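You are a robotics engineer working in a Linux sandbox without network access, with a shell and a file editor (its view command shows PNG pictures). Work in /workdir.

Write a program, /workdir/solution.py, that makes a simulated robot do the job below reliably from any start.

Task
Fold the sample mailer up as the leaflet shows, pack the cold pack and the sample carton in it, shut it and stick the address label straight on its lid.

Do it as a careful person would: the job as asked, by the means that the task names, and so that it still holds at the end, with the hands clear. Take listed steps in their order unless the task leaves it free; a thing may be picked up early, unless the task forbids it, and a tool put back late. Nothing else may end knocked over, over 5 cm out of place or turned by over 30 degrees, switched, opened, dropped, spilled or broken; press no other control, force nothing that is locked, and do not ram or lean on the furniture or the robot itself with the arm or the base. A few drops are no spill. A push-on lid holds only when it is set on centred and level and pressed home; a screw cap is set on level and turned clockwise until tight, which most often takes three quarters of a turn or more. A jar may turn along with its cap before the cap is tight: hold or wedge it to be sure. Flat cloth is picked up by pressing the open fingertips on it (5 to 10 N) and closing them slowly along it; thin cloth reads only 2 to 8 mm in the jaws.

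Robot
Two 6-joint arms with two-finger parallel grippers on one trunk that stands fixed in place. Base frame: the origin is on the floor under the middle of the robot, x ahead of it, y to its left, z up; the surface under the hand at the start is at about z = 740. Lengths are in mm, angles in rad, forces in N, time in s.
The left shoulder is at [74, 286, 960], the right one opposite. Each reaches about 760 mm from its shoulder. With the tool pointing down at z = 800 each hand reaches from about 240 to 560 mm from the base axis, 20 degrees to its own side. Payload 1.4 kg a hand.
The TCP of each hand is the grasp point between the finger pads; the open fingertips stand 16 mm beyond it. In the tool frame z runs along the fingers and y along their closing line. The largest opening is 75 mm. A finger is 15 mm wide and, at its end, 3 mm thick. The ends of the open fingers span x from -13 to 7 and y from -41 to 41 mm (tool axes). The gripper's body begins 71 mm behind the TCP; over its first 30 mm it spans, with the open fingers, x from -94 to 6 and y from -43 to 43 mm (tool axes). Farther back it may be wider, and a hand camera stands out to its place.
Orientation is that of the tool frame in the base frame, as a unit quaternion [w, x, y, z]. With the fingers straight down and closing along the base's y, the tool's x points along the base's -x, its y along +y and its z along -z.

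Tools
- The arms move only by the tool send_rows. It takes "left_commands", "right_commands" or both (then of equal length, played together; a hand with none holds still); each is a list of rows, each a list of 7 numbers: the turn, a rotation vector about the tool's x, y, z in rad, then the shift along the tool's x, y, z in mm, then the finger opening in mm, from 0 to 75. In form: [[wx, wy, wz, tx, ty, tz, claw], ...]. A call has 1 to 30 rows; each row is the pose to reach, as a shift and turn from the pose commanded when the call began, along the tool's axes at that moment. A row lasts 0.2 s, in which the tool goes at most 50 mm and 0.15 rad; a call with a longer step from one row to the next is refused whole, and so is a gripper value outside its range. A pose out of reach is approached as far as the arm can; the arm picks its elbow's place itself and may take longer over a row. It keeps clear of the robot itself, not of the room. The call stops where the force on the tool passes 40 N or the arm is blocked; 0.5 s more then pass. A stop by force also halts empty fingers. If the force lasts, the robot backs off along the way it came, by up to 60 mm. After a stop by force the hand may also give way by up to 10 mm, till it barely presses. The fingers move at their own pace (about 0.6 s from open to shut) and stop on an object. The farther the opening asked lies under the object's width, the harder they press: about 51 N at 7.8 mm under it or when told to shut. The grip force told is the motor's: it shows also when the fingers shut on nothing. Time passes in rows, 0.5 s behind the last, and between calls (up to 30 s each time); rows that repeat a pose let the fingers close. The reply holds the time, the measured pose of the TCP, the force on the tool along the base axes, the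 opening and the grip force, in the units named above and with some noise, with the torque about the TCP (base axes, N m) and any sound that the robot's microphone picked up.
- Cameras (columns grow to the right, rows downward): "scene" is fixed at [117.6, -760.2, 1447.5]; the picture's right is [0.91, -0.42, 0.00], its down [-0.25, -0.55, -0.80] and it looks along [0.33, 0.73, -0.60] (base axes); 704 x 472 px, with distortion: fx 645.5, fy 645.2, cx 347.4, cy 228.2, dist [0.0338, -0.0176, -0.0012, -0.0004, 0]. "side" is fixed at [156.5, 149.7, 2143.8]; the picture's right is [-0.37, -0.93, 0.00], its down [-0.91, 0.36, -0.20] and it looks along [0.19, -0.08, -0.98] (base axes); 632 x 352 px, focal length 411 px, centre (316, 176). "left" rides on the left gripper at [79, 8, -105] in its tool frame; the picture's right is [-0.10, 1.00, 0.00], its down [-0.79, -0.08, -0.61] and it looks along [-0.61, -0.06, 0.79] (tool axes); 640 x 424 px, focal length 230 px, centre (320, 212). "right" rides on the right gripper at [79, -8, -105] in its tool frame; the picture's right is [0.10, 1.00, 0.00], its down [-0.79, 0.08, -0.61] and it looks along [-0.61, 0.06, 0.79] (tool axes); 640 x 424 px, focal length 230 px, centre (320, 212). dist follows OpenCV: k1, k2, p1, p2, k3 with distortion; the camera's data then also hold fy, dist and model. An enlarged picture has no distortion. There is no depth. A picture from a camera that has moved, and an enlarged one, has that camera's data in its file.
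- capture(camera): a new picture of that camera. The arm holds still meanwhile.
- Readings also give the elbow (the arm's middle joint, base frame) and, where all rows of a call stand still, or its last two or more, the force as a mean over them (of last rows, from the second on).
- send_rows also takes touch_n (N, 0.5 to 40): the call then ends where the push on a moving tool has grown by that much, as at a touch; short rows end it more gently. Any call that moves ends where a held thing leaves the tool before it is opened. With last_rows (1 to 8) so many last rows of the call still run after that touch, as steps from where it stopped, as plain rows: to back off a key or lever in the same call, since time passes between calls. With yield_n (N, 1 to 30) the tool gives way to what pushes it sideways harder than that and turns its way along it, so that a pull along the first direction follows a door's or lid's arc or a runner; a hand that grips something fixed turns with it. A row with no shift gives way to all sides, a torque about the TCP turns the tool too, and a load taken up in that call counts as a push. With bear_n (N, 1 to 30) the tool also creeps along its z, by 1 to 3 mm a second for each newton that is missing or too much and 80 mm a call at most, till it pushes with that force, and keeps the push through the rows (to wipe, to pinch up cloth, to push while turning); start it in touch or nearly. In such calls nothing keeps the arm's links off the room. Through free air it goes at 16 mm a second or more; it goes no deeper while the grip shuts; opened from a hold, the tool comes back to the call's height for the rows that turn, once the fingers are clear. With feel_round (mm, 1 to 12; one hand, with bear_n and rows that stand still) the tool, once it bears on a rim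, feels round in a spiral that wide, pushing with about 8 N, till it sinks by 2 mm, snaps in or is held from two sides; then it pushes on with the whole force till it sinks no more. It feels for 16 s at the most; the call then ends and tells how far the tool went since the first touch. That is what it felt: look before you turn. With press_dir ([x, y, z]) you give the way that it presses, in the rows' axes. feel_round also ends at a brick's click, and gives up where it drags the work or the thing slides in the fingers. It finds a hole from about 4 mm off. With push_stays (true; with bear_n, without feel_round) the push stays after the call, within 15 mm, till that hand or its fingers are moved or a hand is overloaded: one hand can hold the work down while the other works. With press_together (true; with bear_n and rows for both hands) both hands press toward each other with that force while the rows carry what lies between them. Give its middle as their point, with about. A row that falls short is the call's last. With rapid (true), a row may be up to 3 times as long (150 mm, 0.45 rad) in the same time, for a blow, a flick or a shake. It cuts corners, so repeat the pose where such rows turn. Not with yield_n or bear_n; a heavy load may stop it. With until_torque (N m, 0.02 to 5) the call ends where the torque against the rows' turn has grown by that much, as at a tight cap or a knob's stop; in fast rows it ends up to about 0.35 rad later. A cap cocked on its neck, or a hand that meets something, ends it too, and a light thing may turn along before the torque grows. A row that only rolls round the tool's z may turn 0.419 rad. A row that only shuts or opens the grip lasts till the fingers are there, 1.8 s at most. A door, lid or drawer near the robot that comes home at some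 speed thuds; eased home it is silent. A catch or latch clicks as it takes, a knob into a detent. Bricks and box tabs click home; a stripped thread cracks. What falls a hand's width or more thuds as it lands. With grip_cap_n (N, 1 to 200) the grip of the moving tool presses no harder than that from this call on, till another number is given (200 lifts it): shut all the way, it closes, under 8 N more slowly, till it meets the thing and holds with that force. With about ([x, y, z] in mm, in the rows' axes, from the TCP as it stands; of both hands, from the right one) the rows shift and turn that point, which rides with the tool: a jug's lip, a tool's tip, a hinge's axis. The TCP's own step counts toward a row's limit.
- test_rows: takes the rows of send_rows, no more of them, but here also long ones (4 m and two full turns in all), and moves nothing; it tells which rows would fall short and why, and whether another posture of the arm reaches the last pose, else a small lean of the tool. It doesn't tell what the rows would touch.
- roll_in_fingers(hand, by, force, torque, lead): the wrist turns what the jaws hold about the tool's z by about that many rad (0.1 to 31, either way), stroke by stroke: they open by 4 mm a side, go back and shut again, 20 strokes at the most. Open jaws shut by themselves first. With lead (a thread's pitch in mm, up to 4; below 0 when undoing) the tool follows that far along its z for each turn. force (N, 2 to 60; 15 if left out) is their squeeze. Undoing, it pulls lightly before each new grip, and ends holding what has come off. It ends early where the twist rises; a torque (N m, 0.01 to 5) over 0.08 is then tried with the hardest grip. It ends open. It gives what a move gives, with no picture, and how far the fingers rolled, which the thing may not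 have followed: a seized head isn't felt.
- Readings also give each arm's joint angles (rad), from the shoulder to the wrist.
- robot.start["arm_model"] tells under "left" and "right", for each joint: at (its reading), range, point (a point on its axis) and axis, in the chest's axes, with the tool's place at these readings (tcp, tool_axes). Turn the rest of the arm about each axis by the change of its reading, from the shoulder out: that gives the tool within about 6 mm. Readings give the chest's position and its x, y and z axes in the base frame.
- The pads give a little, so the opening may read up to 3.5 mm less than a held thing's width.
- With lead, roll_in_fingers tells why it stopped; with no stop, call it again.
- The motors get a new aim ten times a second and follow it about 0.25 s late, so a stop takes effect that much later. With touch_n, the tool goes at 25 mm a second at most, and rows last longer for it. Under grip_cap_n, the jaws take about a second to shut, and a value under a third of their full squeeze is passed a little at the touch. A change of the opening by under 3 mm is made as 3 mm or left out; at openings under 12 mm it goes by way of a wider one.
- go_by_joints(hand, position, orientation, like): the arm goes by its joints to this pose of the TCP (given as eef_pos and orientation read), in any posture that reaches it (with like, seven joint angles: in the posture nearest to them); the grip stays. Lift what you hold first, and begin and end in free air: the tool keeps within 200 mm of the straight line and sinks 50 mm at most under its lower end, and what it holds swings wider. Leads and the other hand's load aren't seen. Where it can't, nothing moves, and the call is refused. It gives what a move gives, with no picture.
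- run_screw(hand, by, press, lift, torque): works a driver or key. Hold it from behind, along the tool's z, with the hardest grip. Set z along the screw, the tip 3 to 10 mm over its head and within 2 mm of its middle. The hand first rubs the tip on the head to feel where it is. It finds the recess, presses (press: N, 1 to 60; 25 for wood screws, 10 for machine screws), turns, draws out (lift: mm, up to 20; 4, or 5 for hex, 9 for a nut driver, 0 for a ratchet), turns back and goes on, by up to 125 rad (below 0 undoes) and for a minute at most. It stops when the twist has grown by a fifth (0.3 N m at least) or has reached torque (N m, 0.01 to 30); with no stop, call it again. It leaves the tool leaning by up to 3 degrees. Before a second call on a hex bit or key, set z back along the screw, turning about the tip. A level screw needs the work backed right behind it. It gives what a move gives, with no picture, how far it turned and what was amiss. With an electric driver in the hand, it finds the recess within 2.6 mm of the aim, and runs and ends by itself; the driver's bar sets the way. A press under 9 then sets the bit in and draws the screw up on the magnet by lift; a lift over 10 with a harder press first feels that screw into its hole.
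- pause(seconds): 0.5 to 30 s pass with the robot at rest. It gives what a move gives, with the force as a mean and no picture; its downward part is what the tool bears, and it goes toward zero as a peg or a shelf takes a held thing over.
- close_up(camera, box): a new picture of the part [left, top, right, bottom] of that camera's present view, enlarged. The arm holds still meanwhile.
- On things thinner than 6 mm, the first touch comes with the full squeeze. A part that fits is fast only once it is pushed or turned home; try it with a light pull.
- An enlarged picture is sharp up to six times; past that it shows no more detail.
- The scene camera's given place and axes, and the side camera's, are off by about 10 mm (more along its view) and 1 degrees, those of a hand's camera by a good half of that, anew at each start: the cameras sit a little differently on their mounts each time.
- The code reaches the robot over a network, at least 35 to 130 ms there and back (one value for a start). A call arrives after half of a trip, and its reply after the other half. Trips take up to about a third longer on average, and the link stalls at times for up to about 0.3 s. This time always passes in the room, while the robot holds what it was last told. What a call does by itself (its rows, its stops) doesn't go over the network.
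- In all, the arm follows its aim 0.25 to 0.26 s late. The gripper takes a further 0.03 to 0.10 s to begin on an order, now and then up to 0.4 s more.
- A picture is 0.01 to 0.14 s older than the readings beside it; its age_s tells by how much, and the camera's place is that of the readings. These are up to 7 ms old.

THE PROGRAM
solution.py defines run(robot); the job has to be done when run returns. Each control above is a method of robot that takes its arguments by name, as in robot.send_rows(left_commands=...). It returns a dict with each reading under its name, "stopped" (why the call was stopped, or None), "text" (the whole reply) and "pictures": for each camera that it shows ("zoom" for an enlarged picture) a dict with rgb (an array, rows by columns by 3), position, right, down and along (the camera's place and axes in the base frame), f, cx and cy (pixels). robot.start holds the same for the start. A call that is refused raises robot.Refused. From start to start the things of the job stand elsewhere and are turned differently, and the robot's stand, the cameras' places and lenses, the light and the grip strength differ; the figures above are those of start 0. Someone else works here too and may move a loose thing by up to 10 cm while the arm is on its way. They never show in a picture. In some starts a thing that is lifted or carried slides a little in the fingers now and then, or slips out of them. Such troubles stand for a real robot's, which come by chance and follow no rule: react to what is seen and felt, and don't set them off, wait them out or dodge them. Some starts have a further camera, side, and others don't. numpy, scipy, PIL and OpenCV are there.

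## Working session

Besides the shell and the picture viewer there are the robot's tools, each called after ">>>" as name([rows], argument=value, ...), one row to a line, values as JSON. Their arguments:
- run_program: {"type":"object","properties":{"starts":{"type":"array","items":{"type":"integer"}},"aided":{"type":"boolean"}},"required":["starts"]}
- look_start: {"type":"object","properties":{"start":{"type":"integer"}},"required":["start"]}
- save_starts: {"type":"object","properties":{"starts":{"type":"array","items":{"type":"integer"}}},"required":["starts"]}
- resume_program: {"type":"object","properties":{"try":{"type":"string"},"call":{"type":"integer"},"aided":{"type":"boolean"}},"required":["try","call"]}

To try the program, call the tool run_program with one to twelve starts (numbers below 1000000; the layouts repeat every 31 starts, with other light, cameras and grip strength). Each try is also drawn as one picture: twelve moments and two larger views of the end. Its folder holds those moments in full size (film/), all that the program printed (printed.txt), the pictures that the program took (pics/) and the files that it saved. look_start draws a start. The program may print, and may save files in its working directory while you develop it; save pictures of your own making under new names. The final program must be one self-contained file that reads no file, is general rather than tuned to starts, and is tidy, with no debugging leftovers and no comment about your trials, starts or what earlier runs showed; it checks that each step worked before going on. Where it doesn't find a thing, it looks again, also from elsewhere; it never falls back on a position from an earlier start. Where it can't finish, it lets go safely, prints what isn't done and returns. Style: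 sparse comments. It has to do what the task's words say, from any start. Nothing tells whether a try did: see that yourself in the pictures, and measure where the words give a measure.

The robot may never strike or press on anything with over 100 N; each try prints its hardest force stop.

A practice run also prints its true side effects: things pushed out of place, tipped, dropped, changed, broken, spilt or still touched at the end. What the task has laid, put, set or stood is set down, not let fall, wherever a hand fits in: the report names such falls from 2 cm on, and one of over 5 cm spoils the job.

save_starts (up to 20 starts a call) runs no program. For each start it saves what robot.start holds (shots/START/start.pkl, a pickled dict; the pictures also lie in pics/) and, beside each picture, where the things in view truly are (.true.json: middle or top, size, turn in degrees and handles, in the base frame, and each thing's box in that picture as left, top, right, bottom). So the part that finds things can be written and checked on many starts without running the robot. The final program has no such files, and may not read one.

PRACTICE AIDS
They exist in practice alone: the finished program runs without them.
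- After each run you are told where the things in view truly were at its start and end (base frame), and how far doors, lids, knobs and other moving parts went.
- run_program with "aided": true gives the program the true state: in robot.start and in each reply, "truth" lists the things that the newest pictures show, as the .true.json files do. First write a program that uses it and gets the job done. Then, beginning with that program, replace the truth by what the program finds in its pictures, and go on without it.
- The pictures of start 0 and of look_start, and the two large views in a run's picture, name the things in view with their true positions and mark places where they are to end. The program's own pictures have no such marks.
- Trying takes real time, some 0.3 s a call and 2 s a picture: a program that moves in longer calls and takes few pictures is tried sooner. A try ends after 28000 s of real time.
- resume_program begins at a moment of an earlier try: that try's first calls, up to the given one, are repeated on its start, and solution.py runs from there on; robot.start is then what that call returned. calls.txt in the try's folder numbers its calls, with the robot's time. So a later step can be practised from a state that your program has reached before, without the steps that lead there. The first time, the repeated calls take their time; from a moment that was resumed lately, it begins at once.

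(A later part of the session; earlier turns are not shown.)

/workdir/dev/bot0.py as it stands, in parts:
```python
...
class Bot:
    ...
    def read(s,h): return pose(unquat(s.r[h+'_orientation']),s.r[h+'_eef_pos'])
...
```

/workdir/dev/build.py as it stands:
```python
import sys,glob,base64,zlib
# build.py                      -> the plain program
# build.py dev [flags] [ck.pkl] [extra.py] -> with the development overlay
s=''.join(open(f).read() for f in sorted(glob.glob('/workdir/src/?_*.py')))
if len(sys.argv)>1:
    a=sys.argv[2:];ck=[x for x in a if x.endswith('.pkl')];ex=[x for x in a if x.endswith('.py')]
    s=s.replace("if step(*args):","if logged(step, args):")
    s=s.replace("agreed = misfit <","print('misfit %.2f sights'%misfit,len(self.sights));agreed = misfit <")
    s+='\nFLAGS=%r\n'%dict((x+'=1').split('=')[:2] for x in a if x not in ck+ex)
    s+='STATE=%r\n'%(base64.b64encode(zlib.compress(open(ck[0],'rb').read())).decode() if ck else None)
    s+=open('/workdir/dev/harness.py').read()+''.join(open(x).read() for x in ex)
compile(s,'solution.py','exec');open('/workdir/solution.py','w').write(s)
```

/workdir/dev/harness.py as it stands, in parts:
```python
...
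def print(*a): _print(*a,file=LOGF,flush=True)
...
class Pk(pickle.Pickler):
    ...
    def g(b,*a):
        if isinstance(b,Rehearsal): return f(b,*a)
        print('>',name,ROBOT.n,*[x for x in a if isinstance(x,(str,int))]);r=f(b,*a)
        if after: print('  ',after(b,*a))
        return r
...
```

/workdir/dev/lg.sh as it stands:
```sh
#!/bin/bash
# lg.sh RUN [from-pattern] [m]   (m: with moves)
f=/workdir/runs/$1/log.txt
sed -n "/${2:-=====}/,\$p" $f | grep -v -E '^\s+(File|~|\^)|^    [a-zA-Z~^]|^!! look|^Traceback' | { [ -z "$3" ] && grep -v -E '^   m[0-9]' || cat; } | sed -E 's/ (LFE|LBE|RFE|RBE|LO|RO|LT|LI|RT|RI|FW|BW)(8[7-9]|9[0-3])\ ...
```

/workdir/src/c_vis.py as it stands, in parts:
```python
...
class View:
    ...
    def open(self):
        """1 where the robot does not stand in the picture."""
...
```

```bash
cd /workdir && cp -r src tmp/src_111 && cat src/l_label.py && dev/lg.sh 111_start144 "===== 9" m
```

```text
# ---------------------------------------------------------------- the label

LABEL_PLACE = shift(15, 0, 65.5)
# Edges of the label, by the heading toward them, with the slopes at which it can be set down on each.
EDGES = {90: (24, 30), 0: (15, 20, 25), 180: (15, 20, 25)}


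def label_grip(heading, roll, slope=0):
    """The hand's pose in the frame of the label: at the middle of its free edge or, from the side, at a corner."""
    c = np.cos(np.radians(heading))
    corner = (14 * c - 45 * np.sign(c), -10 - 9 * c * c if c * roll > 0 else -13, 0)
    return tool(corner if abs(c) > 0.4 else (0, -10, 0), heading, 90 - slope, roll)


def edge_middle(edge, inset=0):
    return rz(edge)[:, 0] * (45 - inset, 22 - inset, 0)


def tilted_label(edge, slope, height=0):
    """The label's pose in the mailer's frame, with this edge over its place on the lid."""
    return raised(LABEL_PLACE, height) @ about(edge_middle(edge), rot(np.radians(slope) * np.cross(UP, rz(edge)[:, 0])))


def bedded(edge, slope, grip):
    """The hand's pose, a little open, once it has let the label down as far as the lower finger goes."""
    T = tilted_label(edge, slope) @ shift(0, 0, 6) @ grip
    low = tilted_label(edge, 5) @ grip
    return shift(*(low - tilted_label(edge, slope) @ grip)[:2, 3], LABEL_PLACE[2, 3] + 1 - tf(T, hull(12)[:24])[:, 2].min()) @ T


def drawn_out(low, pin, length=36, height=15):
    """Where the hand gets as it draws straight away from the pin."""
    return shift(*length * unit((low[:3, 3] - pin) * (1, 1, 0)) + height * UP) @ low


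def comfort(easy):
    return min(0.5, easy, 3 * easy - 0.4) + 0.1 * easy


def takings(b):
    """The best ways to take the label, with the fingers as level as they can be: rating, hand, heading, roll, slope."""
    solids, options = [TABLETOP] + b.room.solids() + mailer_solids(b.M, b.angles), []
    for hand in HANDS:
        for roll, headings in ((90, range(25, 181, 5)), (-90, range(-5, 156, 5))):
            for heading in headings:
                poses = {slope: b.things[LABEL] @ label_grip(heading, roll, slope) for slope in range(3, 34, 3)}
                rating, slope = best((comfort(ease(hand, [T, backed(T, 30)], solids, hull(30, 80))) - slope / 32, slope)
                                     for slope, T in poses.items())
                options.append((rating, hand, heading, roll, slope))
    return sorted(options, reverse=True)[:30]


def presses(point, edge, claw):
    """Ways to set the fingertips down on a point of the lid, side by side along an edge of the label: merit, pose, opening."""
    return [(-abs(tilt) / 300, tool(point, edge + flip, tilt) @ shift(-tilt / 6, 0, 0), claw)
            for tilt in (0, 12, -12, 24, -24, 36) for flip in (0, 180)]


def pins(edge, slope):
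    """Ways to pin the label by the edge that it stands on."""
    places = [tf(tilted_label(edge, slope), edge_middle(edge, 12) + (x, 0, 0)) for x in ((0, 28, -28) if edge == 90 else (0,))]
    return presses(places[0], edge, 44 if edge == 90 else 20) + [
        (-0.1 - tilt / 400, tool(place, heading, tilt, roll) @ shift(-6, 0, 0), 0)
        for tilt in (20, 40) for roll in (0, 60, -60) for place in places for heading in range(0, 360, 30)]


def easiest(hand, M, options, solids):
    """The best of such ways with the mailer at M: rating, pose, opening."""
    found = -9, None, 0
    for merit, T, claw in options:
        if 1 + merit > found[0]:
            found = best([found, (merit + ease(hand, [M @ T, raised(M @ T, 40)], solids, hull(claw, 40)), M @ T, claw)])
    return found


def laying_room(arm, M, grip, edge, slope):
    """Boxes round the arm as it sets the label down and as it has drawn out."""
    out = drawn_out(bedded(edge, slope, grip), tf(LABEL_PLACE, edge_middle(edge, 12)))
    return [box for T in (tilted_label(edge, slope) @ grip, out) for box in arm.solids(arm.solve(M @ T), 12)]


def plan_label(b, M, ways):
    """How easily the label goes to the lid at M; the way to take it, the edge to set down and the slope for that."""
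    solids, options, found = [TABLETOP] + b.room.solids() + mailer_solids(M, b.angles), [], (-99,)
    for taking, hand, heading, roll, slope in ways:
        grip = label_grip(heading, roll)
        for edge in (edge for edge in EDGES if abs(edge - heading) < 65):
            for tilt in EDGES[edge]:
                above, low = M @ tilted_label(edge, tilt, 25) @ grip, M @ bedded(edge, tilt, grip)
                easy = min(ease(hand, [above, low], solids, hull(12, 80)), distances(tf(low, hull(12, 24)), solids) / 3)
                merit = -tilt / 200 - 0.1 * (edge == 90) - 0.4 * (tilt > 25)
                options.append((taking + comfort(easy) + merit, (hand, heading, roll, slope), edge, tilt))
    for rating, (hand, heading, roll, slope), edge, tilt in sorted(options, reverse=True)[:40]:
        if rating + comfort(0.6) > found[0]:
            beside = laying_room(b.rig.arms[hand], M, label_grip(heading, roll), edge, tilt)
            pinning = easiest(other(hand), M, pins(edge, tilt), solids + beside)[0]
            found = best([found, (rating + comfort(min(0.6, pinning - 0.2)), (hand, heading, roll, slope), edge, tilt)])
    return found


def pushed_on(M, hand, length):
    """Where the shut mailer gets when the hand pushes its own end of the front wall on by this length."""
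    return M @ shift(0, length, 0) @ about((-62 * SIDE[hand], -60, 0), rz(-0.3 * length * SIDE[hand]))


def turn_mailer(b, ways):
    """Turns the shut mailer toward the hand that is to lay the label, if that makes it easier; tells whether it has."""
    options = [(plan_label(b, b.M, ways)[0] + 0.15, None, 0)]
    for hand in HANDS:
        for pushes in ((30,), (60,), (60, 30), (60, 60)):
            M = functools.reduce(lambda M, length: pushed_on(M, hand, length), pushes, b.M)
            if distances(mailer_points(M, b.angles), b.room.solids()) > 25:
                options.append((plan_label(b, M, ways)[0] - sum(pushes) / 600, hand, pushes[0]))
    _, hand, length = best(options)
    if hand:
        start = tool((-62, -82, 35), 0, 35)
        b.approach(hand, 0, raised(start, 55), to(start, 10))
        b.do(hand, [to(shift(0, 18 + length, 0) @ start, 5, (0, 1, 0), hold=1), to(start, 12), to(raised(start, 55), 20)])
        b.M = pushed_on(b.M, hand, length)
        b.look(HANDS)
    return hand is not None


def peel_label(b, hand, heading, roll, slope):
    T = b.things[LABEL] @ label_grip(heading, roll, slope)
    b.travel(other(hand), park(other(hand)))
    b.travel(hand, backed(T, 32), 30)
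    for goal in (backed(T, 32), T):
        b.rig.follow(hand, [to(goal, 6, hold=1)], free=True)
        if apart(b.rig.tip(hand), goal)[0] > 12:
            b.rig.follow(hand, [to(raised(backed(T, 40), 30), 12)])
            b.look(HANDS)
            raise Miss(f"something is in the {hand} hand's way")
        b.rig.settle(hand, 1.5)
    b.rig.follow(hand, [to(claw=14, hold=2), to(claw=0, hold=5)])
    b.rig.follow(hand, [to(raised(T, 10), 2), to(raised(backed(T, 15), 45), 6)])


def drooping(grip, sag):
    """Points round the label as it hangs on both sides of the fingers; sag is that of an 80 mm length."""
    x, y = edge_points([rectangle(-45, 45, -22, 22)], 5)[0].T
    out = x - grip[0, 3]
    free = 45 - grip[0, 3] * np.sign(out)
    slope = sag * out * (6 * free ** 2 - 4 * free * abs(out) + out ** 2) / (3 * 80 ** 4)
    return np.c_[x - 0.57 * slope ** 2 * out, y, -slope * out]


def fit_held(view, tip, grip):
    """The hand's pose in the frame of the label that it holds, from the label's outline; None where that does not show."""
    T = tip @ inv(grip)
    scale = apart(T, view.pose)[0] / view.focal[0]
    disc = cv2.getStructuringElement(cv2.MORPH_ELLIPSE, (2 * int(5 / scale) + 1,) * 2)
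    mask = cv2.morphologyEx(view.mask("white").astype(np.uint8), cv2.MORPH_CLOSE, disc)
    field = scale * (cv2.distanceTransform(1 - mask, cv2.DIST_L2, 5) - cv2.distanceTransform(mask, cv2.DIST_L2, 5))

    def misses(v):
        return sample(field, view.project(tf(T @ flat(*v[:3], 0), drooping(grip, v[3]))))

    v, firmness = vec(0, 0, 0, 9), np.diag([0.05, 0.05, 0.1, 0.01])
    for reach in np.repeat((20, 10, 5, 2, 1), 4):
        r = misses(v)
        J = np.stack([misses(v + e) - misses(v - e) for e in np.eye(4) / 2], 1)
        w = 1 / (1 + (r / reach) ** 2) ** 2
        v -= np.linalg.solve(J.T @ (J * w[:, None]) + firmness, J.T @ (w * r) + firmness @ (v - (0, 0, 0, 9)))
    return inv(flat(*v[:3], 0)) @ grip if np.mean(abs(misses(v)) < 1) > 0.6 else None


def bring_label(b, hand, grip, above):
    """Carries the label to this pose over the lid; gives the grip as the other hand's camera shows it, else None."""
    for _ in range(3):
        if b.carry(hand, b.M @ above @ grip, tf(inv(grip), corners_of(LABEL)), 0) and b.lies_still():
            break
        b.rig.follow(hand, [to(raised(b.rig.arms[hand].goal, 30), 12)], free=True)
        b.look([other(hand)])
    for headings in ((15, 0, 30, 45), (-30, -15, -45)):
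        b.lookout(other(hand), headings)
        view = b.rig.zoom(other(hand), tf(b.rig.tip(hand) @ inv(grip), 1.9 * corners_of(LABEL)))
        seen = view and fit_held(view, b.rig.tip(hand), grip)
        if seen is not None:
            return seen
    return None


def press_label(b, hand, options, beside=()):
    """Sets the fingertips down on the label in the easiest of these ways; tells whether they bear on it."""
    rating, T, claw = easiest(hand, b.M, options, [*b.solids(hand), *beside])
    if rating < -0.4:
        return False
    b.travel(hand, raised(T, 35), claw)
    b.rig.follow(hand, [to(raised(T, 9), 8, hold=1)], free=True)
    b.rig.settle(hand, 2)
    return b.rig.follow(hand, [to(T, 2), to(force=-5 * UP, hold=1), to(force=-9 * UP, hold=2)])


def counter_turn(edge, grip):
    """On its long edge the label slews toward the fingers' heading as it is let down; this turn makes up for that."""
    heading = np.degrees(np.arctan2(grip[1, 2], grip[0, 2]))
    return about(LABEL_PLACE[:3, 3], rz(np.clip((75 - heading) / 17, -2.5, 2.5) if edge == 90 else 0))


def lay_label(b, hand, grip, edge, tilt):
    """Sets the label down on its edge, where the other hand pins it while the fingers let it down and draw out."""
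    M, touching, helper = b.M @ counter_turn(edge, grip), tilted_label(edge, tilt), other(hand)
    b.rig.follow(hand, [to(M @ raised(touching, 17) @ grip, 4, hold=1)], free=True)
    b.rig.settle(hand, 1.5)
    b.rig.follow(hand, [to(M @ touching @ grip, 2, hold=1)])
    options, beside = pins(edge, tilt), laying_room(b.rig.arms[hand], M, grip, edge, tilt)
    while not press_label(b, helper, options, beside):
        b.rig.follow(helper, [to(raised(b.rig.tip(helper), 30), 12)])
        options = [option for option in options if option[2] == 0 and apart(b.M @ option[1], b.rig.tip(helper))[1] > 0.5]
        if easiest(helper, b.M, options, b.solids(helper))[0] < 0:
            raise Trouble("the label cannot be pinned down")
    low = M @ bedded(edge, tilt, grip)
    b.rig.follow(hand, [to(M @ touching @ shift(0, 0, 6) @ grip, 3, claw=12, hold=3), to(low, 2, hold=1)])
    b.rig.follow(helper, [to(raised(b.rig.arms[helper].goal, -4), 2, -9 * UP, hold=2)])
    pin = b.rig.tip(helper)[:3, 3]
    b.rig.follow(hand, [to(drawn_out(low, pin, 30, 0), 2, hold=1), to(drawn_out(low, pin), 8)])
    b.lift_off(helper)
    for leaving in (helper, hand):
        b.travel(leaving, park(leaving))


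def label_on_lid(b, hands):
    """The label's pose in the mailer's frame if it lies on the lid, else None."""
    b.look(hands)
    for hand in hands:
        for headings in ((15, 0, 30, 45), (-30, -15, -45)):
            b.lookout(hand, headings)
            seen = sight_near(b, hand, LABEL, b.M @ LABEL_PLACE)
            if seen is not None:
                return flat(*(inv(b.M) @ seen)[:2, 3], wrap(yaw_of(inv(b.M) @ seen), 180), LABEL_PLACE[2, 3])
    return None


def rub_label(b, hand, place):
    for y, claw in ((0, 0), (0, 36), (-12, 68), (12, 68)):
        press_label(b, hand, presses(tf(place, (0, y, 0.5)), 90, claw))
        b.lift_off(hand)


@insisting("the label did not come onto the lid")
def stick_label(b):
    for last in (False, False, True):
        find(b, LABEL)
        ways = takings(b)
        if last or not turn_mailer(b, ways):
            break
    _, (hand, heading, roll, slope), edge, tilt = plan_label(b, b.M, ways)
    peel_label(b, hand, heading, roll, slope)
    grip = label_grip(heading, roll)
    for first in (True, False, False):
        seen = bring_label(b, hand, grip, tilted_label(edge, tilt, 32))
        if seen is None and not first:
            break
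        grip = grip if seen is None else seen
        lay_label(b, hand, grip, edge, tilt)
        place = label_on_lid(b, [other(hand)])
        if place is not None:
            break
    b.travel(hand, park(hand))
    rub_label(b, other(hand), LABEL_PLACE if place is None else place)
    place = label_on_lid(b, HANDS)
    if place is not None and abs(yaw_of(place)) > 6:
        raise Trouble("the label does not lie straight on the lid")
    return place is not None
===== 9 sticking the label on
> stick_label 684
 m685 find l [-383 -96 200] lag [-2 1 -1] F [0 0 0] g60 dq [-14 -16 18 10 11 7] 
 m686 find r [-424 -186 186] lag [-1 1 1] F [0 0 0] g60 dq [-8 -14 6 18 12 14] 
 sight 687 find address label (779 -315 87.0) true (312 -341 -53.7) z816 tilt 0
 m688 find r [-453 87 186] lag [-1 1 1] F [0 0 0] g60 dq [7 18 -19 -26 -13 -4] 
 sight 689 find address label none true (312 -341 -53.7) z816 tilt 0
 m690 find r [-388 -257 186] lag [0 -1 -2] F [0 0 0] g60 dq [-7 -5 18 9 14 11] 
 sight 691 find address label (312 -340 -53.6) true (312 -341 -53.7) z816 tilt 0
 m692 find r [-423 -187 186] lag [3 -3 1] F [0 0 0] g60 dq [10 6 -14 -12 10 -15] 
 sight 693 find address label (313 -340 -53.7) true (312 -341 -53.7) z816 tilt 0
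> turn_mailer 693
 m694 turn_mailer r [-62 -82 90] lag [-1 -1 -2] F [0 0 0] g0 dq [8 19 -20 -15 -14 -14] 
 look 698 lies_still share 0.77 moved (-0.9 -1.2 0.2) err (-1.0 -0.8 0.1) | LID91 TK88 LW103 RW89
 m699 turn_mailer r [-62 -82 35] lag [0 1 -1] F [0 0 0] g0 dq [7 22 10 -24 13 -9] 
 m700 turn_mailer r [-62 -82 90] lag [-2 -3 0] F [0 0 0] g0 dq [8 -15 -30 46 13 10] 
 m701 lookout l [-101 -7 215] lag [-2 -3 0] F [0 0 0] g60 dq [1 -25 -11 -19 -19 -23] 
 m702 lookout r [-121 -50 200] lag [-1 -2 -2] F [0 0 0] g60 dq [-7 19 -8 13 13 15] 
 look 706 turn_mailer share 0.88 moved (3.6 1.5 -0.7) err (-0.6 0.3 -0.1) | LID91 LW103 RW89
 gaps 60.5 59.8
 m707 find l [-390 -61 200] lag [-2 1 1] F [0 0 0] g60 dq [-13 12 14 13 12 10] 
 m708 find r [-394 -268 186] lag [0 -1 -1] F [0 0 0] g60 dq [-8 -19 21 5 14 15] 
 sight 709 find address label (780 -314 86.8) true (312 -341 -53.7) z816 tilt 0
 m710 find r [-463 -1 186] lag [-1 2 3] F [0 0 0] g60 dq [10 17 -21 -24 -8 -8] 
 sight 711 find address label none true (312 -341 -53.7) z816 tilt 0
 m712 find r [-349 -333 186] lag [2 1 0] F [0 0 0] g60 dq [1 -14 16 14 10 23] 
 sight 713 find address label (311 -340 -53.3) true (312 -341 -53.7) z816 tilt 0
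 m714 find r [-394 -269 186] lag [1 -3 2] F [0 0 0] g60 dq [13 4 -16 -9 -8 -12] 
 sight 715 find address label (312 -340 -54.3) true (312 -341 -53.7) z816 tilt 0
> turn_mailer 715
 gaps 60.5 59.8
> peel_label 715 right 120 -90 24
 m716 peel_label r [-464 -269 89] lag [1 1 2] F [0 0 0] g30 dq [8 17 -14 19 -26 -10] J4:0.09
 m717 peel_label r [-464 -269 89] lag [-3 0 0] F [0 0 0] g30 dq [-7 19 4 19 -20 13] J4:0.09
 m719 settle 2 [1.2 -2.6 0.3] [0.1 -0.1 -0.5]
 m720 peel_label r [-442 -249 76] lag [-2 0 2] F [0 0 0] g30 dq [8 -27 8 -19 -22 15] 
 m722 settle 2 [0.8 -2.3 2.1] [-0.6 0.2 -0.9]
 m723 peel_label r [-442 -249 76] lag [-1 0 -14] F [0 0 0] g0 dq [-2 -14 -7 -39 34 -7] 
 label 724 [401.5 -245.7 85. ] 15.3 tilt 19
 m725 peel_label r [-452 -258 127] lag [0 -1 1] F [0 0 0] g0 dq [-11 -31 -10 19 14 -8] J4:0.05
 label 726 [414.7 -259.7 110. ] 23.3 tilt 29
 gaps 60.5 0.0
 m727 bring_label r [-53 -9 111] lag [-1 2 3] F [0 0 0] g0 dq [4 13 -21 -20 11 15] 
 look 731 lies_still share 0.82 moved (-1.1 -0.0 0.0) err (-1.5 -0.2 0.1) | LID91 TK88 LW103 RW89
 m732 lookout l [-101 -7 215] lag [-1 -2 1] F [0 0 0] g60 dq [3 -23 -18 -15 -19 -14] 
 fit_held 733 (-2.0 0.6 2.9) true (1.1 1.7 5.5) tilt 24
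 m734 lay_label r [-54 -13 97] lag [1 0 -1] F [0 0 0] g0 dq [8 22 11 -26 11 9] 
 m735 settle 1 [-0.2 0.6 -1.4] [1.1 -0.2 0.7]
 m736 lay_label r [-54 -13 80] lag [-1 1 -1] F [0 0 0] g0 dq [7 21 -18 -15 -13 -12] 
 label 737 [17.4 0.8 75. ] -1.7 tilt 24
 m738 press_label l [21 11 107] lag [0 1 1] F [0 0 0] g0 dq [0 12 -12 -29 9 -16] 
 m739 press_label l [21 11 81] lag [-1 0 -1] F [0 0 0] g0 dq [-11 17 22 -28 -17 -9] 
 m739 settle 0 [-0.1 0.6 -1.4] [-0.1 0.6 -1.4]
 m740 press_label l [21 11 72] lag [0 0 1] F [0 0 -9] g0 dq [-10 62 39 4 4 -10] 
 label 741 [16.1 0.2 74. ] -1.7 tilt 22
 m742 lay_label r [-54 -14 76] lag [-1 1 -1] F [0 0 0] g12 dq [6 27 8 -27 11 0] 
 label 743 [15.1 -5.8 73. ] 6.3 tilt 2
 m744 lay_label l [21 11 68] lag [2 4 3] F [0 0 -9] g0 dq [-9 55 42 -10 11 -12] 
 label 745 [15.1 -5.8 73. ] 6.3 tilt 2
 m746 lay_label r [-84 -33 91] lag [-3 0 -4] F [0 0 0] g12 dq [-9 -23 12 24 -10 -12] 
 label 747 [18.6 -4.9 65. ] 6.3 tilt 2
 m748 lay_label l [21 11 98] lag [0 2 1] F [0 0 0] g0 dq [-8 -25 -20 16 -6 -9] 
 label 749 [18.6 -4.9 65. ] 6.3 tilt 2
 m750 lay_label l [-390 -61 200] lag [-1 1 0] F [0 0 0] g0 dq [-13 -18 18 10 11 6] 
 m751 lay_label r [-498 -368 200] lag [-2 0 1] F [0 0 0] g12 dq [-5 16 -27 21 15 -13] 
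 m752 lookout l [-101 -7 215] lag [0 -2 -1] F [0 0 0] g60 dq [8 -19 -14 -20 -14 -11] 
 look 755 label_on_lid le sc si share 0.84 moved (0.1 -0.0 0.0) err (-0.3 -0.1 -0.3) | LID92 TK88 LW103
 sight 756 label_on_lid address label (415 104 -64.6) true (417 102 -64.7) z805 tilt 2
 m757 press_label l [16 -5 101] lag [1 -1 1] F [0 0 0] g0 dq [6 16 -18 15 10 17] 
 m758 press_label l [16 -5 75] lag [-1 -2 -1] F [0 0 0] g0 dq [6 14 27 -25 -15 9] 
 m758 settle 0 [-1.7 0.2 -0.6] [-1.7 0.2 -0.6]
 m759 press_label l [16 -5 66] lag [1 0 3] F [0 0 -9] g0 dq [5 59 31 -49 16 9] 
 m760 rub_label l [16 -5 96] lag [-2 -1 2] F [0 0 0] g0 dq [6 -34 -13 20 -10 10] 
 m761 press_label l [16 -5 101] lag [1 0 2] F [0 0 0] g36 dq [6 -37 -10 6 16 -10] 
 m762 press_label l [16 -5 75] lag [1 0 0] F [0 0 0] g36 dq [4 23 13 -17 7 10] 
 m762 settle 0 [-0.2 -0.9 -0.3] [-0.2 -0.9 -0.3]
 m763 press_label l [16 -5 66] lag [1 -2 3] F [0 0 -9] g36 dq [5 55 35 -48 38 10] 
 m764 rub_label l [16 -5 96] lag [-1 -3 -1] F [0 0 0] g36 dq [4 -30 -9 15 7 9] 
 m765 press_label l [17 -17 101] lag [-1 1 1] F [0 0 0] g68 dq [2 -36 28 -28 -14 12] 
 m766 press_label l [17 -17 75] lag [-1 -1 -2] F [0 0 0] g68 dq [-9 16 25 -26 14 8] 
 m766 settle 0 [-1.1 0.4 -1.6] [-1.1 0.4 -1.6]
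 m767 press_label l [17 -17 66] lag [2 -2 3] F [0 0 -9] g68 dq [-7 57 32 -47 42 7] 
 m768 rub_label l [17 -17 96] lag [1 -2 0] F [0 0 0] g68 dq [-6 -32 -9 8 11 7] 
 m769 press_label l [15 6 101] lag [3 -2 -1] F [0 0 0] g68 dq [-4 28 -31 23 10 -11] 
 m770 press_label l [15 6 75] lag [0 1 1] F [0 0 0] g68 dq [3 21 16 -19 -17 8] 
 m770 settle 0 [0.4 0.5 0.7] [0.4 0.5 0.7]
 m771 press_label l [15 6 66] lag [0 0 3] F [0 0 -9] g68 dq [3 59 37 -52 15 8] 
 m772 rub_label l [15 6 96] lag [-3 -3 -1] F [0 0 0] g68 dq [5 -33 -9 18 -14 9] 
 m773 lookout l [-101 -7 215] lag [0 -1 0] F [0 0 0] g60 dq [-8 -22 22 -21 -17 -21] 
 m774 lookout r [-121 -50 200] lag [-3 -1 -3] F [0 0 0] g60 dq [7 21 -16 -19 -9 -9] 
 look 778 label_on_lid share 0.86 moved (0.1 -0.0 -0.1) err (-0.3 0.2 -0.2) | LID91 LW103 RW89
 sight 779 label_on_lid address label (415 105 -64.7) true (417 102 -64.7) z804 tilt 2
<run_path>.Trouble: the label does not lie straight on the lid

 snap end 780 (0.3 -0.2 0.2) LID91 LW103 RW89
 m781 withdraw l [-391 -62 200] lag [-1 3 0] F [0 0 0] g60 dq [-5 -13 11 14 14 15] 
 m782 withdraw r [-498 -367 200] lag [-1 0 1] F [0 0 0] g75 dq [-10 -19 9 15 9 13] 
 m783 withdraw l [-391 -62 200] lag [2 -1 -1] F [0 0 0] g75 dq [8 17 -21 -15 10 12] 
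ENDED in 9 sticking the label on: Trouble('the label does not lie straight on the lid')
```

```bash
cd /workdir && grep -h -E '^  inside|set_back|stub lay' runs/111_start*/log.txt | grep -v -E '^   m|look' | cut -c1-140; cat dev/labl.sh
```

```text
!! stub lay 36.0
  inside 568 cold pack (array([33. , -5. , 20.7]), array([52., 88.,  0.])) true (35 -6 -89.3)
> set_back 568 cold pack
  inside 590 cold pack (array([28. ,  4. , 20.7]), array([52., 94.,  0.])) true (30 6 -89.7)
  inside 618 sample carton (array([-41.5,   8. ,  21.7]), array([51., 92.,  0.])) true (-44 10 -90.0)
!! stub lay 36.0
  inside 532 cold pack (array([34.5, -5.5, 20.7]), array([51., 87.,  0.])) true (37 -7 88.8)
> set_back 532 cold pack
  inside 554 cold pack (array([32. ,  4. , 20.7]), array([52., 94.,  0.])) true (33 6 90.4)
  inside 581 sample carton None true (-322 -28 163.2)
  inside 613 sample carton (array([-29.5,   7. ,  21.7]), array([51., 90.,  0.])) true (-30 5 89.9)
!! stub lay 36.0
  inside 538 cold pack (array([37. , -4.5, 20.7]), array([52., 87.,  0.])) true (39 -7 89.6)
> set_back 538 cold pack
  inside 560 cold pack (array([36. ,  5. , 20.7]), array([52., 94.,  0.])) true (38 7 90.6)
  inside 594 sample carton (array([-29.5,   7. ,  21.7]), array([51., 90.,  0.])) true (-30 9 -89.9)
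  inside 615 cold pack (array([33.5,  6. , 20.7]), array([53., 94.,  0.])) true (36 8 -90.4)
!! stub lay -30.0
  inside 646 sample carton (array([-29.5,  -5. ,  21.7]), array([51., 86.,  0.])) true (-31 -9 89.4)
> set_back 646 sample carton
  inside 665 sample carton (array([-26. ,   6.5,  21.7]), array([52., 91.,  0.])) true (-28 3 89.2)
!! stub lay 36.0
  inside 516 cold pack (array([38. , -3. , 20.7]), array([54., 92.,  0.])) true (38 -6 -91.6)
> set_back 516 cold pack
  inside 536 cold pack (array([33. ,  5. , 20.7]), array([54., 96.,  0.])) true (35 7 -89.4)
  inside 566 sample carton (array([-29.5,   6.5,  21.7]), array([51., 91.,  0.])) true (-30 9 -89.6)
  inside 555 cold pack (array([37. ,  7. , 20.7]), array([52., 96.,  0.])) true (38 7 90.1)
!! stub lay -30.0
  inside 586 sample carton (array([-29.5,  -8. ,  21.7]), array([51., 88.,  0.])) true (-30 -7 -90.0)
> set_back 586 sample carton
  inside 608 sample carton (array([-26. ,   3.5,  21.7]), array([50., 91.,  0.])) true (-26 7 -90.3)
!! stub lay 36.0
  inside 552 cold pack (array([35. , -5. , 20.7]), array([52., 90.,  0.])) true (37 -6 -90.9)
> set_back 552 cold pack
  inside 574 cold pack (array([35. ,  4.5, 20.7]), array([52., 95.,  0.])) true (36 7 -90.7)
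  inside 605 sample carton (array([-28.5,   5.5,  21.7]), array([51., 91.,  0.])) true (-29 9 -91.0)
  inside 612 cold pack (array([34.5,  4.5, 20.7]), array([53., 95.,  0.])) true (36 6 -90.9)
!! stub lay -30.0
  inside 645 sample carton (array([-31.5,  -8.5,  21.7]), array([51., 85.,  0.])) true (-33 -10 -89.9)
> set_back 645 sample carton
  inside 669 sample carton (array([-30.5,   3.5,  21.7]), array([51., 91.,  0.])) true (-31 5 -90.5)
!! stub lay 36.0
  inside 560 cold pack (array([32.5, -4.5, 20.7]), array([53., 91.,  0.])) true (34 -7 -89.8)
> set_back 560 cold pack
  inside 579 cold pack (array([29.5,  3. , 20.7]), array([53., 96.,  0.])) true (32 4 -89.7)
  inside 606 sample carton None true (-269 -1 84.2)
  inside 659 sample carton (array([-29.5,   9. ,  21.7]), array([51., 90.,  0.])) true (-29 8 89.7)
!! stub lay 36.0
  inside 571 cold pack (array([34.5, -5. , 20.7]), array([53., 88.,  0.])) true (35 -7 89.9)
> set_back 571 cold pack
  inside 590 cold pack (array([32.5,  3.5, 20.7]), array([53., 95.,  0.])) true (34 4 90.5)
  inside 624 sample carton (array([-27.5,   7.5,  21.7]), array([51., 91.,  0.])) true (-28 5 90.5)
!! stub lay 36.0
  inside 573 cold pack (array([33.5, -5.5, 20.7]), array([53., 89.,  0.])) true (35 -6 -90.4)
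> set_back 573 cold pack
  inside 595 cold pack (array([31. ,  4. , 20.7]), array([52., 92.,  0.])) true (32 8 -89.7)
  inside 624 sample carton (array([-30.5,   3.5,  21.7]), array([51., 93.,  0.])) true (-31 4 90.1)
!! stub lay 36.0
  inside 566 cold pack (array([32.5, -6. , 20.7]), array([53., 88.,  0.])) true (34 -7 90.7)
> set_back 566 cold pack
  inside 588 cold pack (array([29.5,  3. , 20.7]), array([53., 94.,  0.])) true (31 5 91.1)
  inside 622 sample carton (array([-29.5,   6.5,  21.7]), array([51., 91.,  0.])) true (-30 5 90.3)
#!/bin/bash
sed -n '/fit_held/,$p' /workdir/runs/$1/log.txt | sed -E 's/ dq.*//; s/  +/ /g' | cut -c1-150
```

```bash
cd /workdir && cat > dev/t_lab2.py <<'EOF'
import glob,re,os
for d in sorted(glob.glob('runs/09[5-9]_start*'))+sorted(glob.glob('runs/1[01][0-9]_start*')):
    if not os.path.exists(d+'/log.txt'): continue
    L=open(d+'/log.txt').read()
    m=re.findall(r'> peel_label \d+ (\w+) (-?\d+) (-?\d+) (\d+)',L)
    if not m or 'fit_held' not in L: continue
    S=L[L.index('fit_held'):]
    fh=re.search(r'fit_held \d+ (.*)',S)[1]
    labs=re.findall(r'label \d+ \[ *(\S+) +(\S+) +(\S+) *\] (\S+) tilt (\d+)',S)
    pin=re.findall(r'press_label (\w) \[ *(\S+) +(\S+) +(\S+)\] lag \[ *(\S+) +(\S+) +(\S+)\] F \[ *\S+ +\S+ +-9\] g(\d+)',S)
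    if len(labs)<5 or not pin: continue
    p=pin[0]
    print('%-13s'%d[5:],'%-5s %4s %3s %2s'%m[0],'| pin',p[0],'(%s %s %s)'%p[1:4],'lag',p[6],'g'+p[7],'| tilt',labs[0][4],'yaw',' '.join(l[3] for l in labs[:6]),'y',' '.join(l[1] for l in (labs[0],labs[2],labs[4])),'|',fh)
EOF
python dev/t_lab2.py | sort -k2,2 -k3,3n | cut -c1-190
```

```text
107_start47   left    25  90  3 | pin r (-45 0 72) lag 7 g20 | tilt 30 yaw 0.6 0.6 -0.4 -0.4 -0.4 -0.4 y -2.1 -1.8 -1.6 | (3.9 1.1 -0.6) true (2.7 0.5 -0.2) tilt 33
107_start50   left    25  90  6 | pin r (-45 0 72) lag 7 g20 | tilt 28 yaw 1.1 2.1 1.1 1.1 0.1 0.1 y 0.6 0.7 1.1 | (-1.2 -2.7 0.0) true (-3.6 -1.4 1.1) tilt 32
107_start54   left    25  90  3 | pin r (-45 0 72) lag 7 g20 | tilt 28 yaw 0.5 0.5 -1.5 -1.5 -1.5 -1.5 y -1. -0.7 -0.5 | (-1.7 5.4 0.1) true (-3.6 6.4 0.9) tilt 33
107_start56   left    25  90  3 | pin r (-45 0 72) lag 7 g20 | tilt 25 yaw 0.4 0.4 -1.6 -1.6 -2.6 -2.6 y -3.1 -1.3 -0.9 | (2.0 0.3 0.5) true (0.3 0.9 0.6) tilt 32
111_start15   left    25  90  6 | pin r (-44 0 74) lag 7 g20 | tilt 27 yaw 1.0 1.0 -2.0 -2.0 -2.0 -2.0 y -1.1 1.2 1.4 | (2.1 2.3 -1.8) true (-0.6 2.2 -0.7) tilt 33
111_start16   left    25  90  3 | pin r (-45 0 72) lag 7 g21 | tilt 27 yaw 1.1 1.1 0.1 0.1 0.1 0.1 y -1. -0.1 0. | (2.8 -1.9 -0.6) true (1.1 -2.1 0.2) tilt 33
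111_start18   left    25  90 12 | pin r (-45 0 72) lag 6 g20 | tilt 29 yaw 0.3 1.3 0.3 0.3 -0.7 -0.7 y -1.9 -1.6 -1.8 | (2.5 0.9 -0.4) true (0.7 -1.4 -0.3) tilt 33
111_start19   left    25  90  6 | pin r (-45 0 72) lag 7 g20 | tilt 28 yaw 0.4 1.4 0.4 0.4 0.4 0.4 y 0.5 -0.6 0.4 | (-1.1 -0.5 -1.0) true (-1.9 -0.1 -0.7) tilt 33
111_start21   left    25  90  6 | pin r (-44 0 74) lag 9 g20 | tilt 29 yaw 2.6 2.6 1.6 1.6 1.6 1.6 y -2.9 -4.5 -4.2 | (0.6 1.9 -2.1) true (-2.7 1.2 0.7) tilt 33
111_start23   left    25  90  3 | pin r (-45 0 72) lag 6 g19 | tilt 28 yaw 1.0 1.0 -0.0 -0.0 -0.0 -0.0 y -1.9 -0.6 -0.4 | (2.4 -1.4 -0.2) true (0.2 -0.2 1.2) tilt 33
111_start25   left    25  90  3 | pin r (-45 0 72) lag 6 g20 | tilt 26 yaw 0.8 0.8 -0.2 -0.2 -0.2 -1.2 y 0.4 0.5 0.7 | (1.5 -0.4 -0.1) true (0.0 -0.3 -0.1) tilt 33
105_start60   left    55 -90  9 | pin r (-43 18 74) lag 7 g0 | tilt 36 yaw 2.5 0.5 -3.5 -3.5 -3.5 -5.5 y 5.9 2.2 2.2 | (0.3 1.0 0.5) true (-2.0 1.9 -2.3) tilt 37
107_start40   left   120 -90  3 | pin r (10 16 71) lag 5 g0 | tilt 24 yaw 0.1 4.1 3.1 3.1 3.1 4.1 y 3.2 1.9 1.7 | (-3.4 1.4 0.6) true (-1.9 -1.0 2.9) tilt 26
107_start48   right  110 -90  3 | pin l (-10 16 71) lag 3 g0 | tilt 24 yaw -0.6 0.4 5.4 5.4 2.4 2.4 y 1.5 0. -1.2 | (2.9 1.7 0.2) true (7.4 1.4 -0.7) tilt 24
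106_start60   right  130 -90 15 | pin l (21 11 72) lag 1 g0 | tilt 24 yaw -0.8 0.2 2.2 2.2 2.2 2.2 y 5.3 2.2 3. | (-5.8 3.0 1.1) true (-1.6 3.7 4.0) tilt 26
107_start45   right  135 -90  6 | pin l (-15 0 72) lag 6 g20 | tilt 28 yaw -1.1 -2.1 -0.1 -0.1 -0.1 -0.1 y 1. 0.9 1.9 | (1.0 2.5 0.8) true (0.9 2.7 0.2) tilt 32
111_start14   right  135 -90  6 | pin l (-15 0 72) lag 5 g20 | tilt 25 yaw -1.0 -1.0 -0.0 -0.0 -0.0 -0.0 y 1.1 2.6 2.5 | (-0.8 2.4 1.0) true (-0.4 3.0 1.2) tilt 32
107_start34   right  150 -90 12 | pin l (-15 0 71) lag 5 g20 | tilt 23 yaw -0.4 -1.4 -0.4 -0.4 -0.4 -0.4 y 1.8 2.8 3.6 | (1.5 7.7 -0.8) true (2.6 8.3 -1.2) tilt 27
107_start36   right  150 -90  3 | pin l (-15 0 72) lag 7 g20 | tilt 30 yaw -0.0 -1.0 1.0 1.0 1.0 1.0 y -0.8 -0.2 0.7 | (-0.8 2.2 1.1) true (-0.4 2.0 0.9) tilt 34
107_start61   right  150 -90  9 | pin l (-15 0 71) lag 6 g20 | tilt 25 yaw -1.0 -2.0 0.0 0.0 0.0 0.0 y 3.5 4.5 5.2 | (-1.1 2.2 -0.3) true (-0.3 2.0 -1.2) tilt 27
110_start98   right  150 -90  3 | pin l (-15 0 72) lag 6 g20 | tilt 27 yaw 0.5 0.5 1.5 1.5 1.5 1.5 y -1.1 -2.2 -2.3 | (1.4 2.0 0.9) true (-0.1 2.2 1.6) tilt 33
111_start98   right  150 -90  3 | pin l (-15 0 72) lag 5 g20 | tilt 27 yaw 0.0 1.0 1.0 1.0 1.0 2.0 y -0.7 -0.9 -0.9 | (2.0 2.6 2.8) true (1.3 2.7 4.2) tilt 32
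104_start60   right  155 -90  6 | pin l (-16 0 69) lag 5 g21 | tilt 18 yaw -0.2 -1.2 -0.2 -0.2 -0.2 -0.2 y 2.2 2.8 2.6 | (-3.2 -0.4 -0.8) true (-2.0 -0.9 -0.2) tilt 23
107_start55   right  155 -90  9 | pin l (-16 0 69) lag 6 g20 | tilt 19 yaw -0.3 -1.3 -0.3 -0.3 -0.3 -0.3 y 1.2 2. 2.5 | (-3.4 0.3 0.3) true (-0.4 0.1 -0.7) tilt 23
107_start58   right  155 -90  6 | pin l (-16 0 69) lag 5 g20 | tilt 14 yaw 0.7 -0.3 0.7 0.7 0.7 0.7 y -2.9 -1.3 -0.5 | (-2.3 1.9 0.3) true (-2.6 0.0 1.1) tilt 22
111_start10   right  155 -90  6 | pin l (-16 0 69) lag -3 g20 | tilt 9 yaw -1.1 -1.1 -1.1 -1.1 -1.1 -1.1 y 3.4 4. 3.8 | (-3.3 -4.6 -1.4) true (-1.3 -3.4 -2.3) tilt 23
111_start24   right  155 -90  9 | pin l (-16 0 69) lag 6 g20 | tilt 19 yaw -1.0 -2.0 -1.0 -1.0 -0.0 -0.0 y 3.2 3.7 4.5 | (1.2 1.4 0.6) true (-0.4 0.7 0.9) tilt 23
110_start135  left    35  90  3 | pin r (-45 0 72) lag 7 g20 | tilt 27 yaw 0.9 0.9 0.9 0.9 0.9 -0.1 y 0. 0. 0. | (1.0 3.2 -0.1) true (-0.1 2.8 0.3) tilt 32
110_start128  right   95 -90  3 | pin l (-10 16 71) lag 0 g0 | tilt 24 yaw -1.5 -0.5 4.5 4.5 -1.5 -1.5 y 5.9 3.8 -1.2 | (-5.2 -8.5 0.4) true (-0.3 -6.0 0.1) tilt 24
110_start132  right  110 -90 15 | pin l (-8 14 72) lag 1 g0 | tilt 24 yaw -2.3 -1.3 1.7 1.7 -0.3 0.7 y 2.8 1.1 -1. | (-1.6 -1.4 2.0) true (1.0 -0.5 0.5) tilt 25
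111_start144  right  120 -90 24 | pin l (21 11 72) lag 1 g0 | tilt 24 yaw -1.7 -1.7 6.3 6.3 6.3 6.3 y 0.8 -5.8 -4.9 | (-2.0 0.6 2.9) true (1.1 1.7 5.5) tilt 24
```

```bash
cd /workdir && python dev/build.py && cat dev/ld.py; cat dev/t_lab.py | head -40; grep -h -E 'peel_label [0-9]+ ' runs/*_start20/log.txt runs/*_start51/log.txt runs/*_start82/log.txt 2>/dev/null | tail
```

```text
import sys,pickle,glob,time;sys.path.insert(0,'/workdir/dev')
from opt import *
def load(p):
    class U(pickle.Unpickler):
        def persistent_load(s,p): return None if p=='robot' else globals()[p[4:]]
    return U(open(p,'rb')).load()[2]
def residuals(b):
    sv=b.survey
    for view,place,CM,w,ends in sv.sights:
        arm=b.rig.arms.get(view.name)
        cam=arm.base@forward(view.name,view.q+arm.offsets+FLEX*gravity(view.name,view.q)-LASH*view.sense)@arm.mount if arm else b.rig.mounts[view.name]@view.told
        E=inv(cam@CM)@flat(*sv.places[place]);r=np.r_[rotvec(E[:3,:3]),E[:3,3]]
        print(view.name,place,np.degrees(r[:3]),r[3:],'w %.1f'%np.linalg.norm(w@r),None if ends is None else (view.pixels(tf(inv(arm.mount),finger_ends(view.gap)))-ends).ravel())
    print((sv.unknowns/sv.spread))
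if __name__=='__main__': residuals(load(sys.argv[1]))
import sys;sys.path.insert(0,'/workdir/dev')
from rooms import *
S6=dict(enumerate([(380,70,-80),(380,70,-80),(388,120,-77),(380,90,-80),(388,100,-77),(365,40,-87),(395,90,-77),(372,160,-77),(380,100,-80),(380,140,-80),(380,70,-80),(365,40,-87),(380,130,-87),(410,130,-87),(380,80,-80),(380,130,-80),(380,130,-80),(380,70,-80),(358,30,-90),(380,110,-80),(380,110,-80),(395,140,-74),(380,80,-80),(380,110,-80),(380,100,-80),(380,110,-80),(425,80,-80),(380,110,-80),(380,110,-80),(380,70,-80),(380,110,-80)]))
def one(s):
    b=bench(s);b.angles=dict.fromkeys(CREASES,90.);b.M=flat(*S6[s])
    for g in GOODS: del b.room.blocks[g]
    b.approach=b.do=b.look=lambda *a,**k:None
    t0=time.time();w=takings(b);n=0
    while n<3 and turn_mailer(b,w): n+=1
    p=plan_label(b,b.M,w);tk=[x[0] for x in w if x[1:]==p[1]][0]
    return ' '.join(map(str,(s,n,b.M[:2,3].round(),round(yaw_of(b.M)),'%.2f take %.2f best %.2f'%(p[0],tk,w[0][0]),p[1:],'%.1fs'%(time.time()-t0))))
if __name__=='__main__':
    from multiprocessing import Pool
    for o in Pool(2).imap(one,list(map(int,sys.argv[1:])) or range(31)): print(o,flush=True)
> peel_label 660 right 70 45
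> peel_label 693 left 50 15
> peel_label 50 right 70 45
> peel_label 661 right 120 -90 27
```

```bash
cd /workdir && dev/lg.sh 111_start24 "===== 5" m | sed -n '/roll_sides share/,/===== 6/p' | head -75; grep sites runs/111_start24/log.txt; grep -l 'meet the other' runs/1[01]*/log.txt runs/1[01]*/printed.txt 2>/dev/null
```

```text
 look 427 roll_sides share 0.85 moved (-0.3 -0.0 -0.4) err (-0.6 -0.5 -0.0) | LT80 LI100
 m428 shove r [-505 -174 200] lag [-2 0 0] F [0 0 0] g60 dq [-10 -23 18 14 14 12] 
 m429 shove l [-141 -57 7] lag [0 3 2] F [0 0 0] g8 dq [-7 -29 12 -25 -13 -6] 
 m430 settle 1 [2.9 0. 1.9] [-0.1 0.3 -0. ]
 m431 shove l [-83 -18 2] lag [-1 3 0] F [0 0 -12] g8 dq [-9 74 40 34 4 8] 
 m432 lookout r [-101 -7 215] lag [-5 0 1] F [0 0 0] g60 dq [3 18 -22 -14 -11 -11] 
 look 436 shove share 0.87 moved (0.7 -0.3 1.3) err (-0.6 -0.1 -0.2) | LT80 LI100
 m437 move_on l [-84 -16 2] lag [-1 3 0] F [0 0 -12] g8 dq [-7 74 40 34 8 8] 
> roll_side_right 437
 m438 get_under r [-235 -12 51] lag [0 2 1] F [0 0 0] g0 dq [-7 17 9 -20 -21 9] 
 m439 get_under l [-85 -16 3] lag [0 0 -2] F [0 0 0] g8 dq [-12 -20 15 -36 -22 -9] 
 m440 get_under r [-195 -12 6] lag [5 0 1] F [0 0 0] g0 dq [20 17 -19 -41 15 29] 
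 m441 get_under l [-84 -16 2] lag [1 1 0] F [0 0 -12] g8 dq [13 65 21 61 3 15] 
 look 445 get_under share 0.79 moved (-3.3 2.0 -0.1) err (-1.0 0.5 -0.1) | LT80 LI100 RFE96 RO10 RT6 RI5
 m446 roll_side r [-150 -12 80] lag [-1 0 -1] F [1 0 0] g0 dq [12 -26 -23 10 4 21] 
 m447 roll_side r [-89 -12 94] lag [-2 3 0] F [1 0 -1] g0 dq [9 23 -27 23 8 13] 
 m448 roll_side r [-106 -12 80] lag [-1 2 0] F [2 0 -1] g44 dq [-3 20 10 -22 -20 -7] 
 m449 roll_side r [-78 -12 64] lag [2 2 2] F [1 0 -3] g44 dq [14 35 -15 34 16 -9] 
 m450 roll_side r [-77 -12 44] lag [0 1 -2] F [-2 0 -3] g44 dq [4 45 -4 65 56 -21] 
 [451] roll_side ['right hand out of reach, approached as far as the arm can: row 8 (row 8: the arm would meet the other arm; short by 4.0 mm and 0.035 rad)'] 
 m451 roll_side r [-68 -12 23] lag [0 0 0] F [0 0 -2] g44 dq [10 25 -21 18 15 19] 
 [452] roll_side ['right hand out of reach, approached as far as the arm can: row 1 (row 1: the arm would meet the other arm; short by 9.0 mm and 0.052 rad)'] 
 m452 roll_side r [-72 -16 19] lag [0 0 0] F [0 0 0] g35 dq [-7 -33 15 -28 -18 -13] 
 [453] roll_side ['right hand out of reach, approached as far as the arm can: row 2 (row 2: the arm would meet the other arm; short by 26.0 mm and 0.07 rad)'] 
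 m453 roll_side r [-75 -17 18] lag [0 0 0] F [0 0 0] g28 dq [-7 -33 15 -28 -18 -13] 
 m454 roll_side r [-85 -12 18] lag [1 3 0] F [0 0 0] g8 dq [-13 -52 57 -87 -26 -27] 
 m455 seat_tabs r [-85 -12 18] lag [0 3 0] F [0 0 -1] g8 dq [-13 -43 50 -72 -23 -23] 
!! stub seat right 1 
 m456 roll_side r [-85 -45 113] lag [-1 5 24] F [0 0 0] g44 dq [-3 -111 13 -3 7 1] 
 m458 lookout r [-101 -7 215] lag [0 1 -1] F [0 0 0] g60 dq [-8 -24 -27 23 -18 -22] 
 look 462 roll_side share 0.85 moved (-0.1 -0.3 0.1) err (-0.5 -0.4 -0.2) | LT81 LI100
 look 466 roll_side share 0.84 moved (0.0 -0.0 -0.0) err (-0.4 -0.4 -0.2) | LT81 LI100
!! failed roll_side_right gaps 8.5 60.5 RO51 RT57 RI60
> roll_side_right 466
> right_again 466 right
 m467 right_again r [-151 -35 93] lag [-2 1 -2] F [0 0 0] g75 dq [6 -23 14 -21 23 19] 
 m468 right_again r [-99 -12 52] lag [-1 -1 0] F [0 0 0] g75 dq [8 17 -18 -27 19 17] 
 m469 right_again r [-72 -12 52] lag [-1 2 -4] F [4 0 0] g44 dq [24 -23 -33 -29 -8 5] 
 m470 roll_side r [-77 -12 44] lag [-2 -1 -4] F [0 0 -1] g44 dq [8 34 -19 33 31 -12] 
 [471] roll_side ['right hand out of reach, approached as far as the arm can: row 8 (row 8: the arm would meet the other arm; short by 4.0 mm and 0.052 rad)'] 
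 m471 roll_side r [-70 -16 17] lag [0 0 0] F [0 0 -2] g44 dq [9 24 -22 20 18 19] 
 [472] roll_side ['right hand out of reach, approached as far as the arm can: row 1 (row 1: the arm would meet the other arm; short by 5.0 mm and 0.052 rad)'] 
 m472 roll_side r [-72 -18 15] lag [0 0 0] F [0 0 0] g36 dq [-8 -33 14 -26 -18 -16] 
 [473] roll_side ['right hand out of reach, approached as far as the arm can: row 3 (row 3: the arm would meet the other arm; short by 19.0 mm and 0.035 rad)'] 
 m473 roll_side r [-79 -15 18] lag [0 0 0] F [0 0 0] g29 dq [-8 -33 14 -26 -18 -16] 
 m474 roll_side r [-85 -12 18] lag [1 1 0] F [0 0 0] g9 dq [-16 -60 67 -90 -42 -27] 
> seat_tabs 474 right
 m475 seat_tabs r [-85 -12 18] lag [1 1 0] F [0 0 0] g9 dq [-16 -58 62 -84 -40 -17] 
!! stop in seat_tabs<seat_tabs stopped in row 5 (right hand): the force on the tool passed its limit at 44 N (the readings are from after the
 [477] seat_tabs ['heard: click, click'] click, click
 m477 seat_tabs r [-85 -12 5] lag [0 0 0] F [0 0 -14] g10 dq [0 0 0 0 0 0] 
 m478 seat_tabs r [-85 -12 5] lag [1 2 2] F [0 0 -10] g9 dq [-6 73 42 -2 -27 -19] 
 gaps 8.5 8.6
 m479 roll_sides r [-82 -36 76] lag [0 1 2] F [0 0 0] g30 dq [6 -37 -21 20 16 10] 
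 m481 shove r [-559 -163 200] lag [1 -1 -2] F [0 0 0] g30 dq [-4 11 -12 14 -12 -10] 
 m482 shove l [-87 -29 9] lag [1 7 2] F [0 0 0] g8 dq [8 -31 8 8 16 15] 
 m483 settle 1 [6.7 -1.1 2.3] [1.3 -1. -0.3]
 m484 shove l [-83 -15 4] lag [0 3 2] F [0 0 -12] g8 dq [-8 64 40 39 7 4] 
 m485 lookout r [-101 -7 215] lag [-4 0 2] F [0 0 0] g60 dq [2 20 -24 -13 -12 -15] 
 look 489 shove share 0.85 moved (0.8 -0.3 0.2) err (-0.1 -0.3 -0.2) | LT80 LI101
 m490 move_on l [-84 -15 4] lag [0 3 2] F [0 0 -12] g8 dq [-6 64 40 39 11 4] 
 m491 roll_sides l [-85 -39 75] lag [-2 -5 -2] F [0 0 0] g30 dq [4 -25 -17 26 1 11] 
 m493 lookout l [-101 -7 215] lag [-2 1 -1] F [0 0 0] g60 dq [-11 15 -19 13 -19 -20] 
 look 497 roll_sides share 0.88 moved (0.7 1.1 -0.0) err (0.6 0.7 -0.1) | LT80 LI100 RT81 RI98
> press_top 497 left
 m498 press_top r [-533 -250 200] lag [0 2 -1] F [0 0 0] g60 dq [-4 -21 16 12 14 14] 
 m499 press_top l [-82 -2 112] lag [-3 2 1] F [0 0 0] g0 dq [-13 20 6 -10 -9 -17] 
 look 502 lies_still le sc si share 0.86 moved (-0.7 -0.1 0.1) err (-0.0 0.5 -0.2) | LT80 LI100 RT81
 m503 press_top l [-82 -2 79] lag [0 1 1] F [0 0 0] g0 dq [-11 11 15 -21 14 8] 
 m503 settle 0 [0.6 0.1 1.3] [0.6 0.1 1.3]
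 m504 press_top l [-82 -2 67] lag [2 8 8] F [0 0 -25] g0 dq [-14 103 69 58 -112 31] 
 m505 press_top l [-82 -2 97] lag [2 -3 -1] F [0 0 0] g0 dq [-5 -21 -21 21 5 8] 
 heard: click, click
 m506 lookout l [-101 -7 215] lag [1 -1 0] F [0 0 0] g60 dq [-6 -19 -22 19 -19 -9] 
> press_top 506 right
sites (388 -40 -90.0) (388 -40 -90.0) (380 -40 -94.0) (388 110 -90.0) (410 30 -90.0) (380 90 -90.0) (380 100 -80.0)
runs/103_start71/log.txt
runs/111_start24/log.txt
runs/103_start71/printed.txt
runs/111_start24/printed.txt
```

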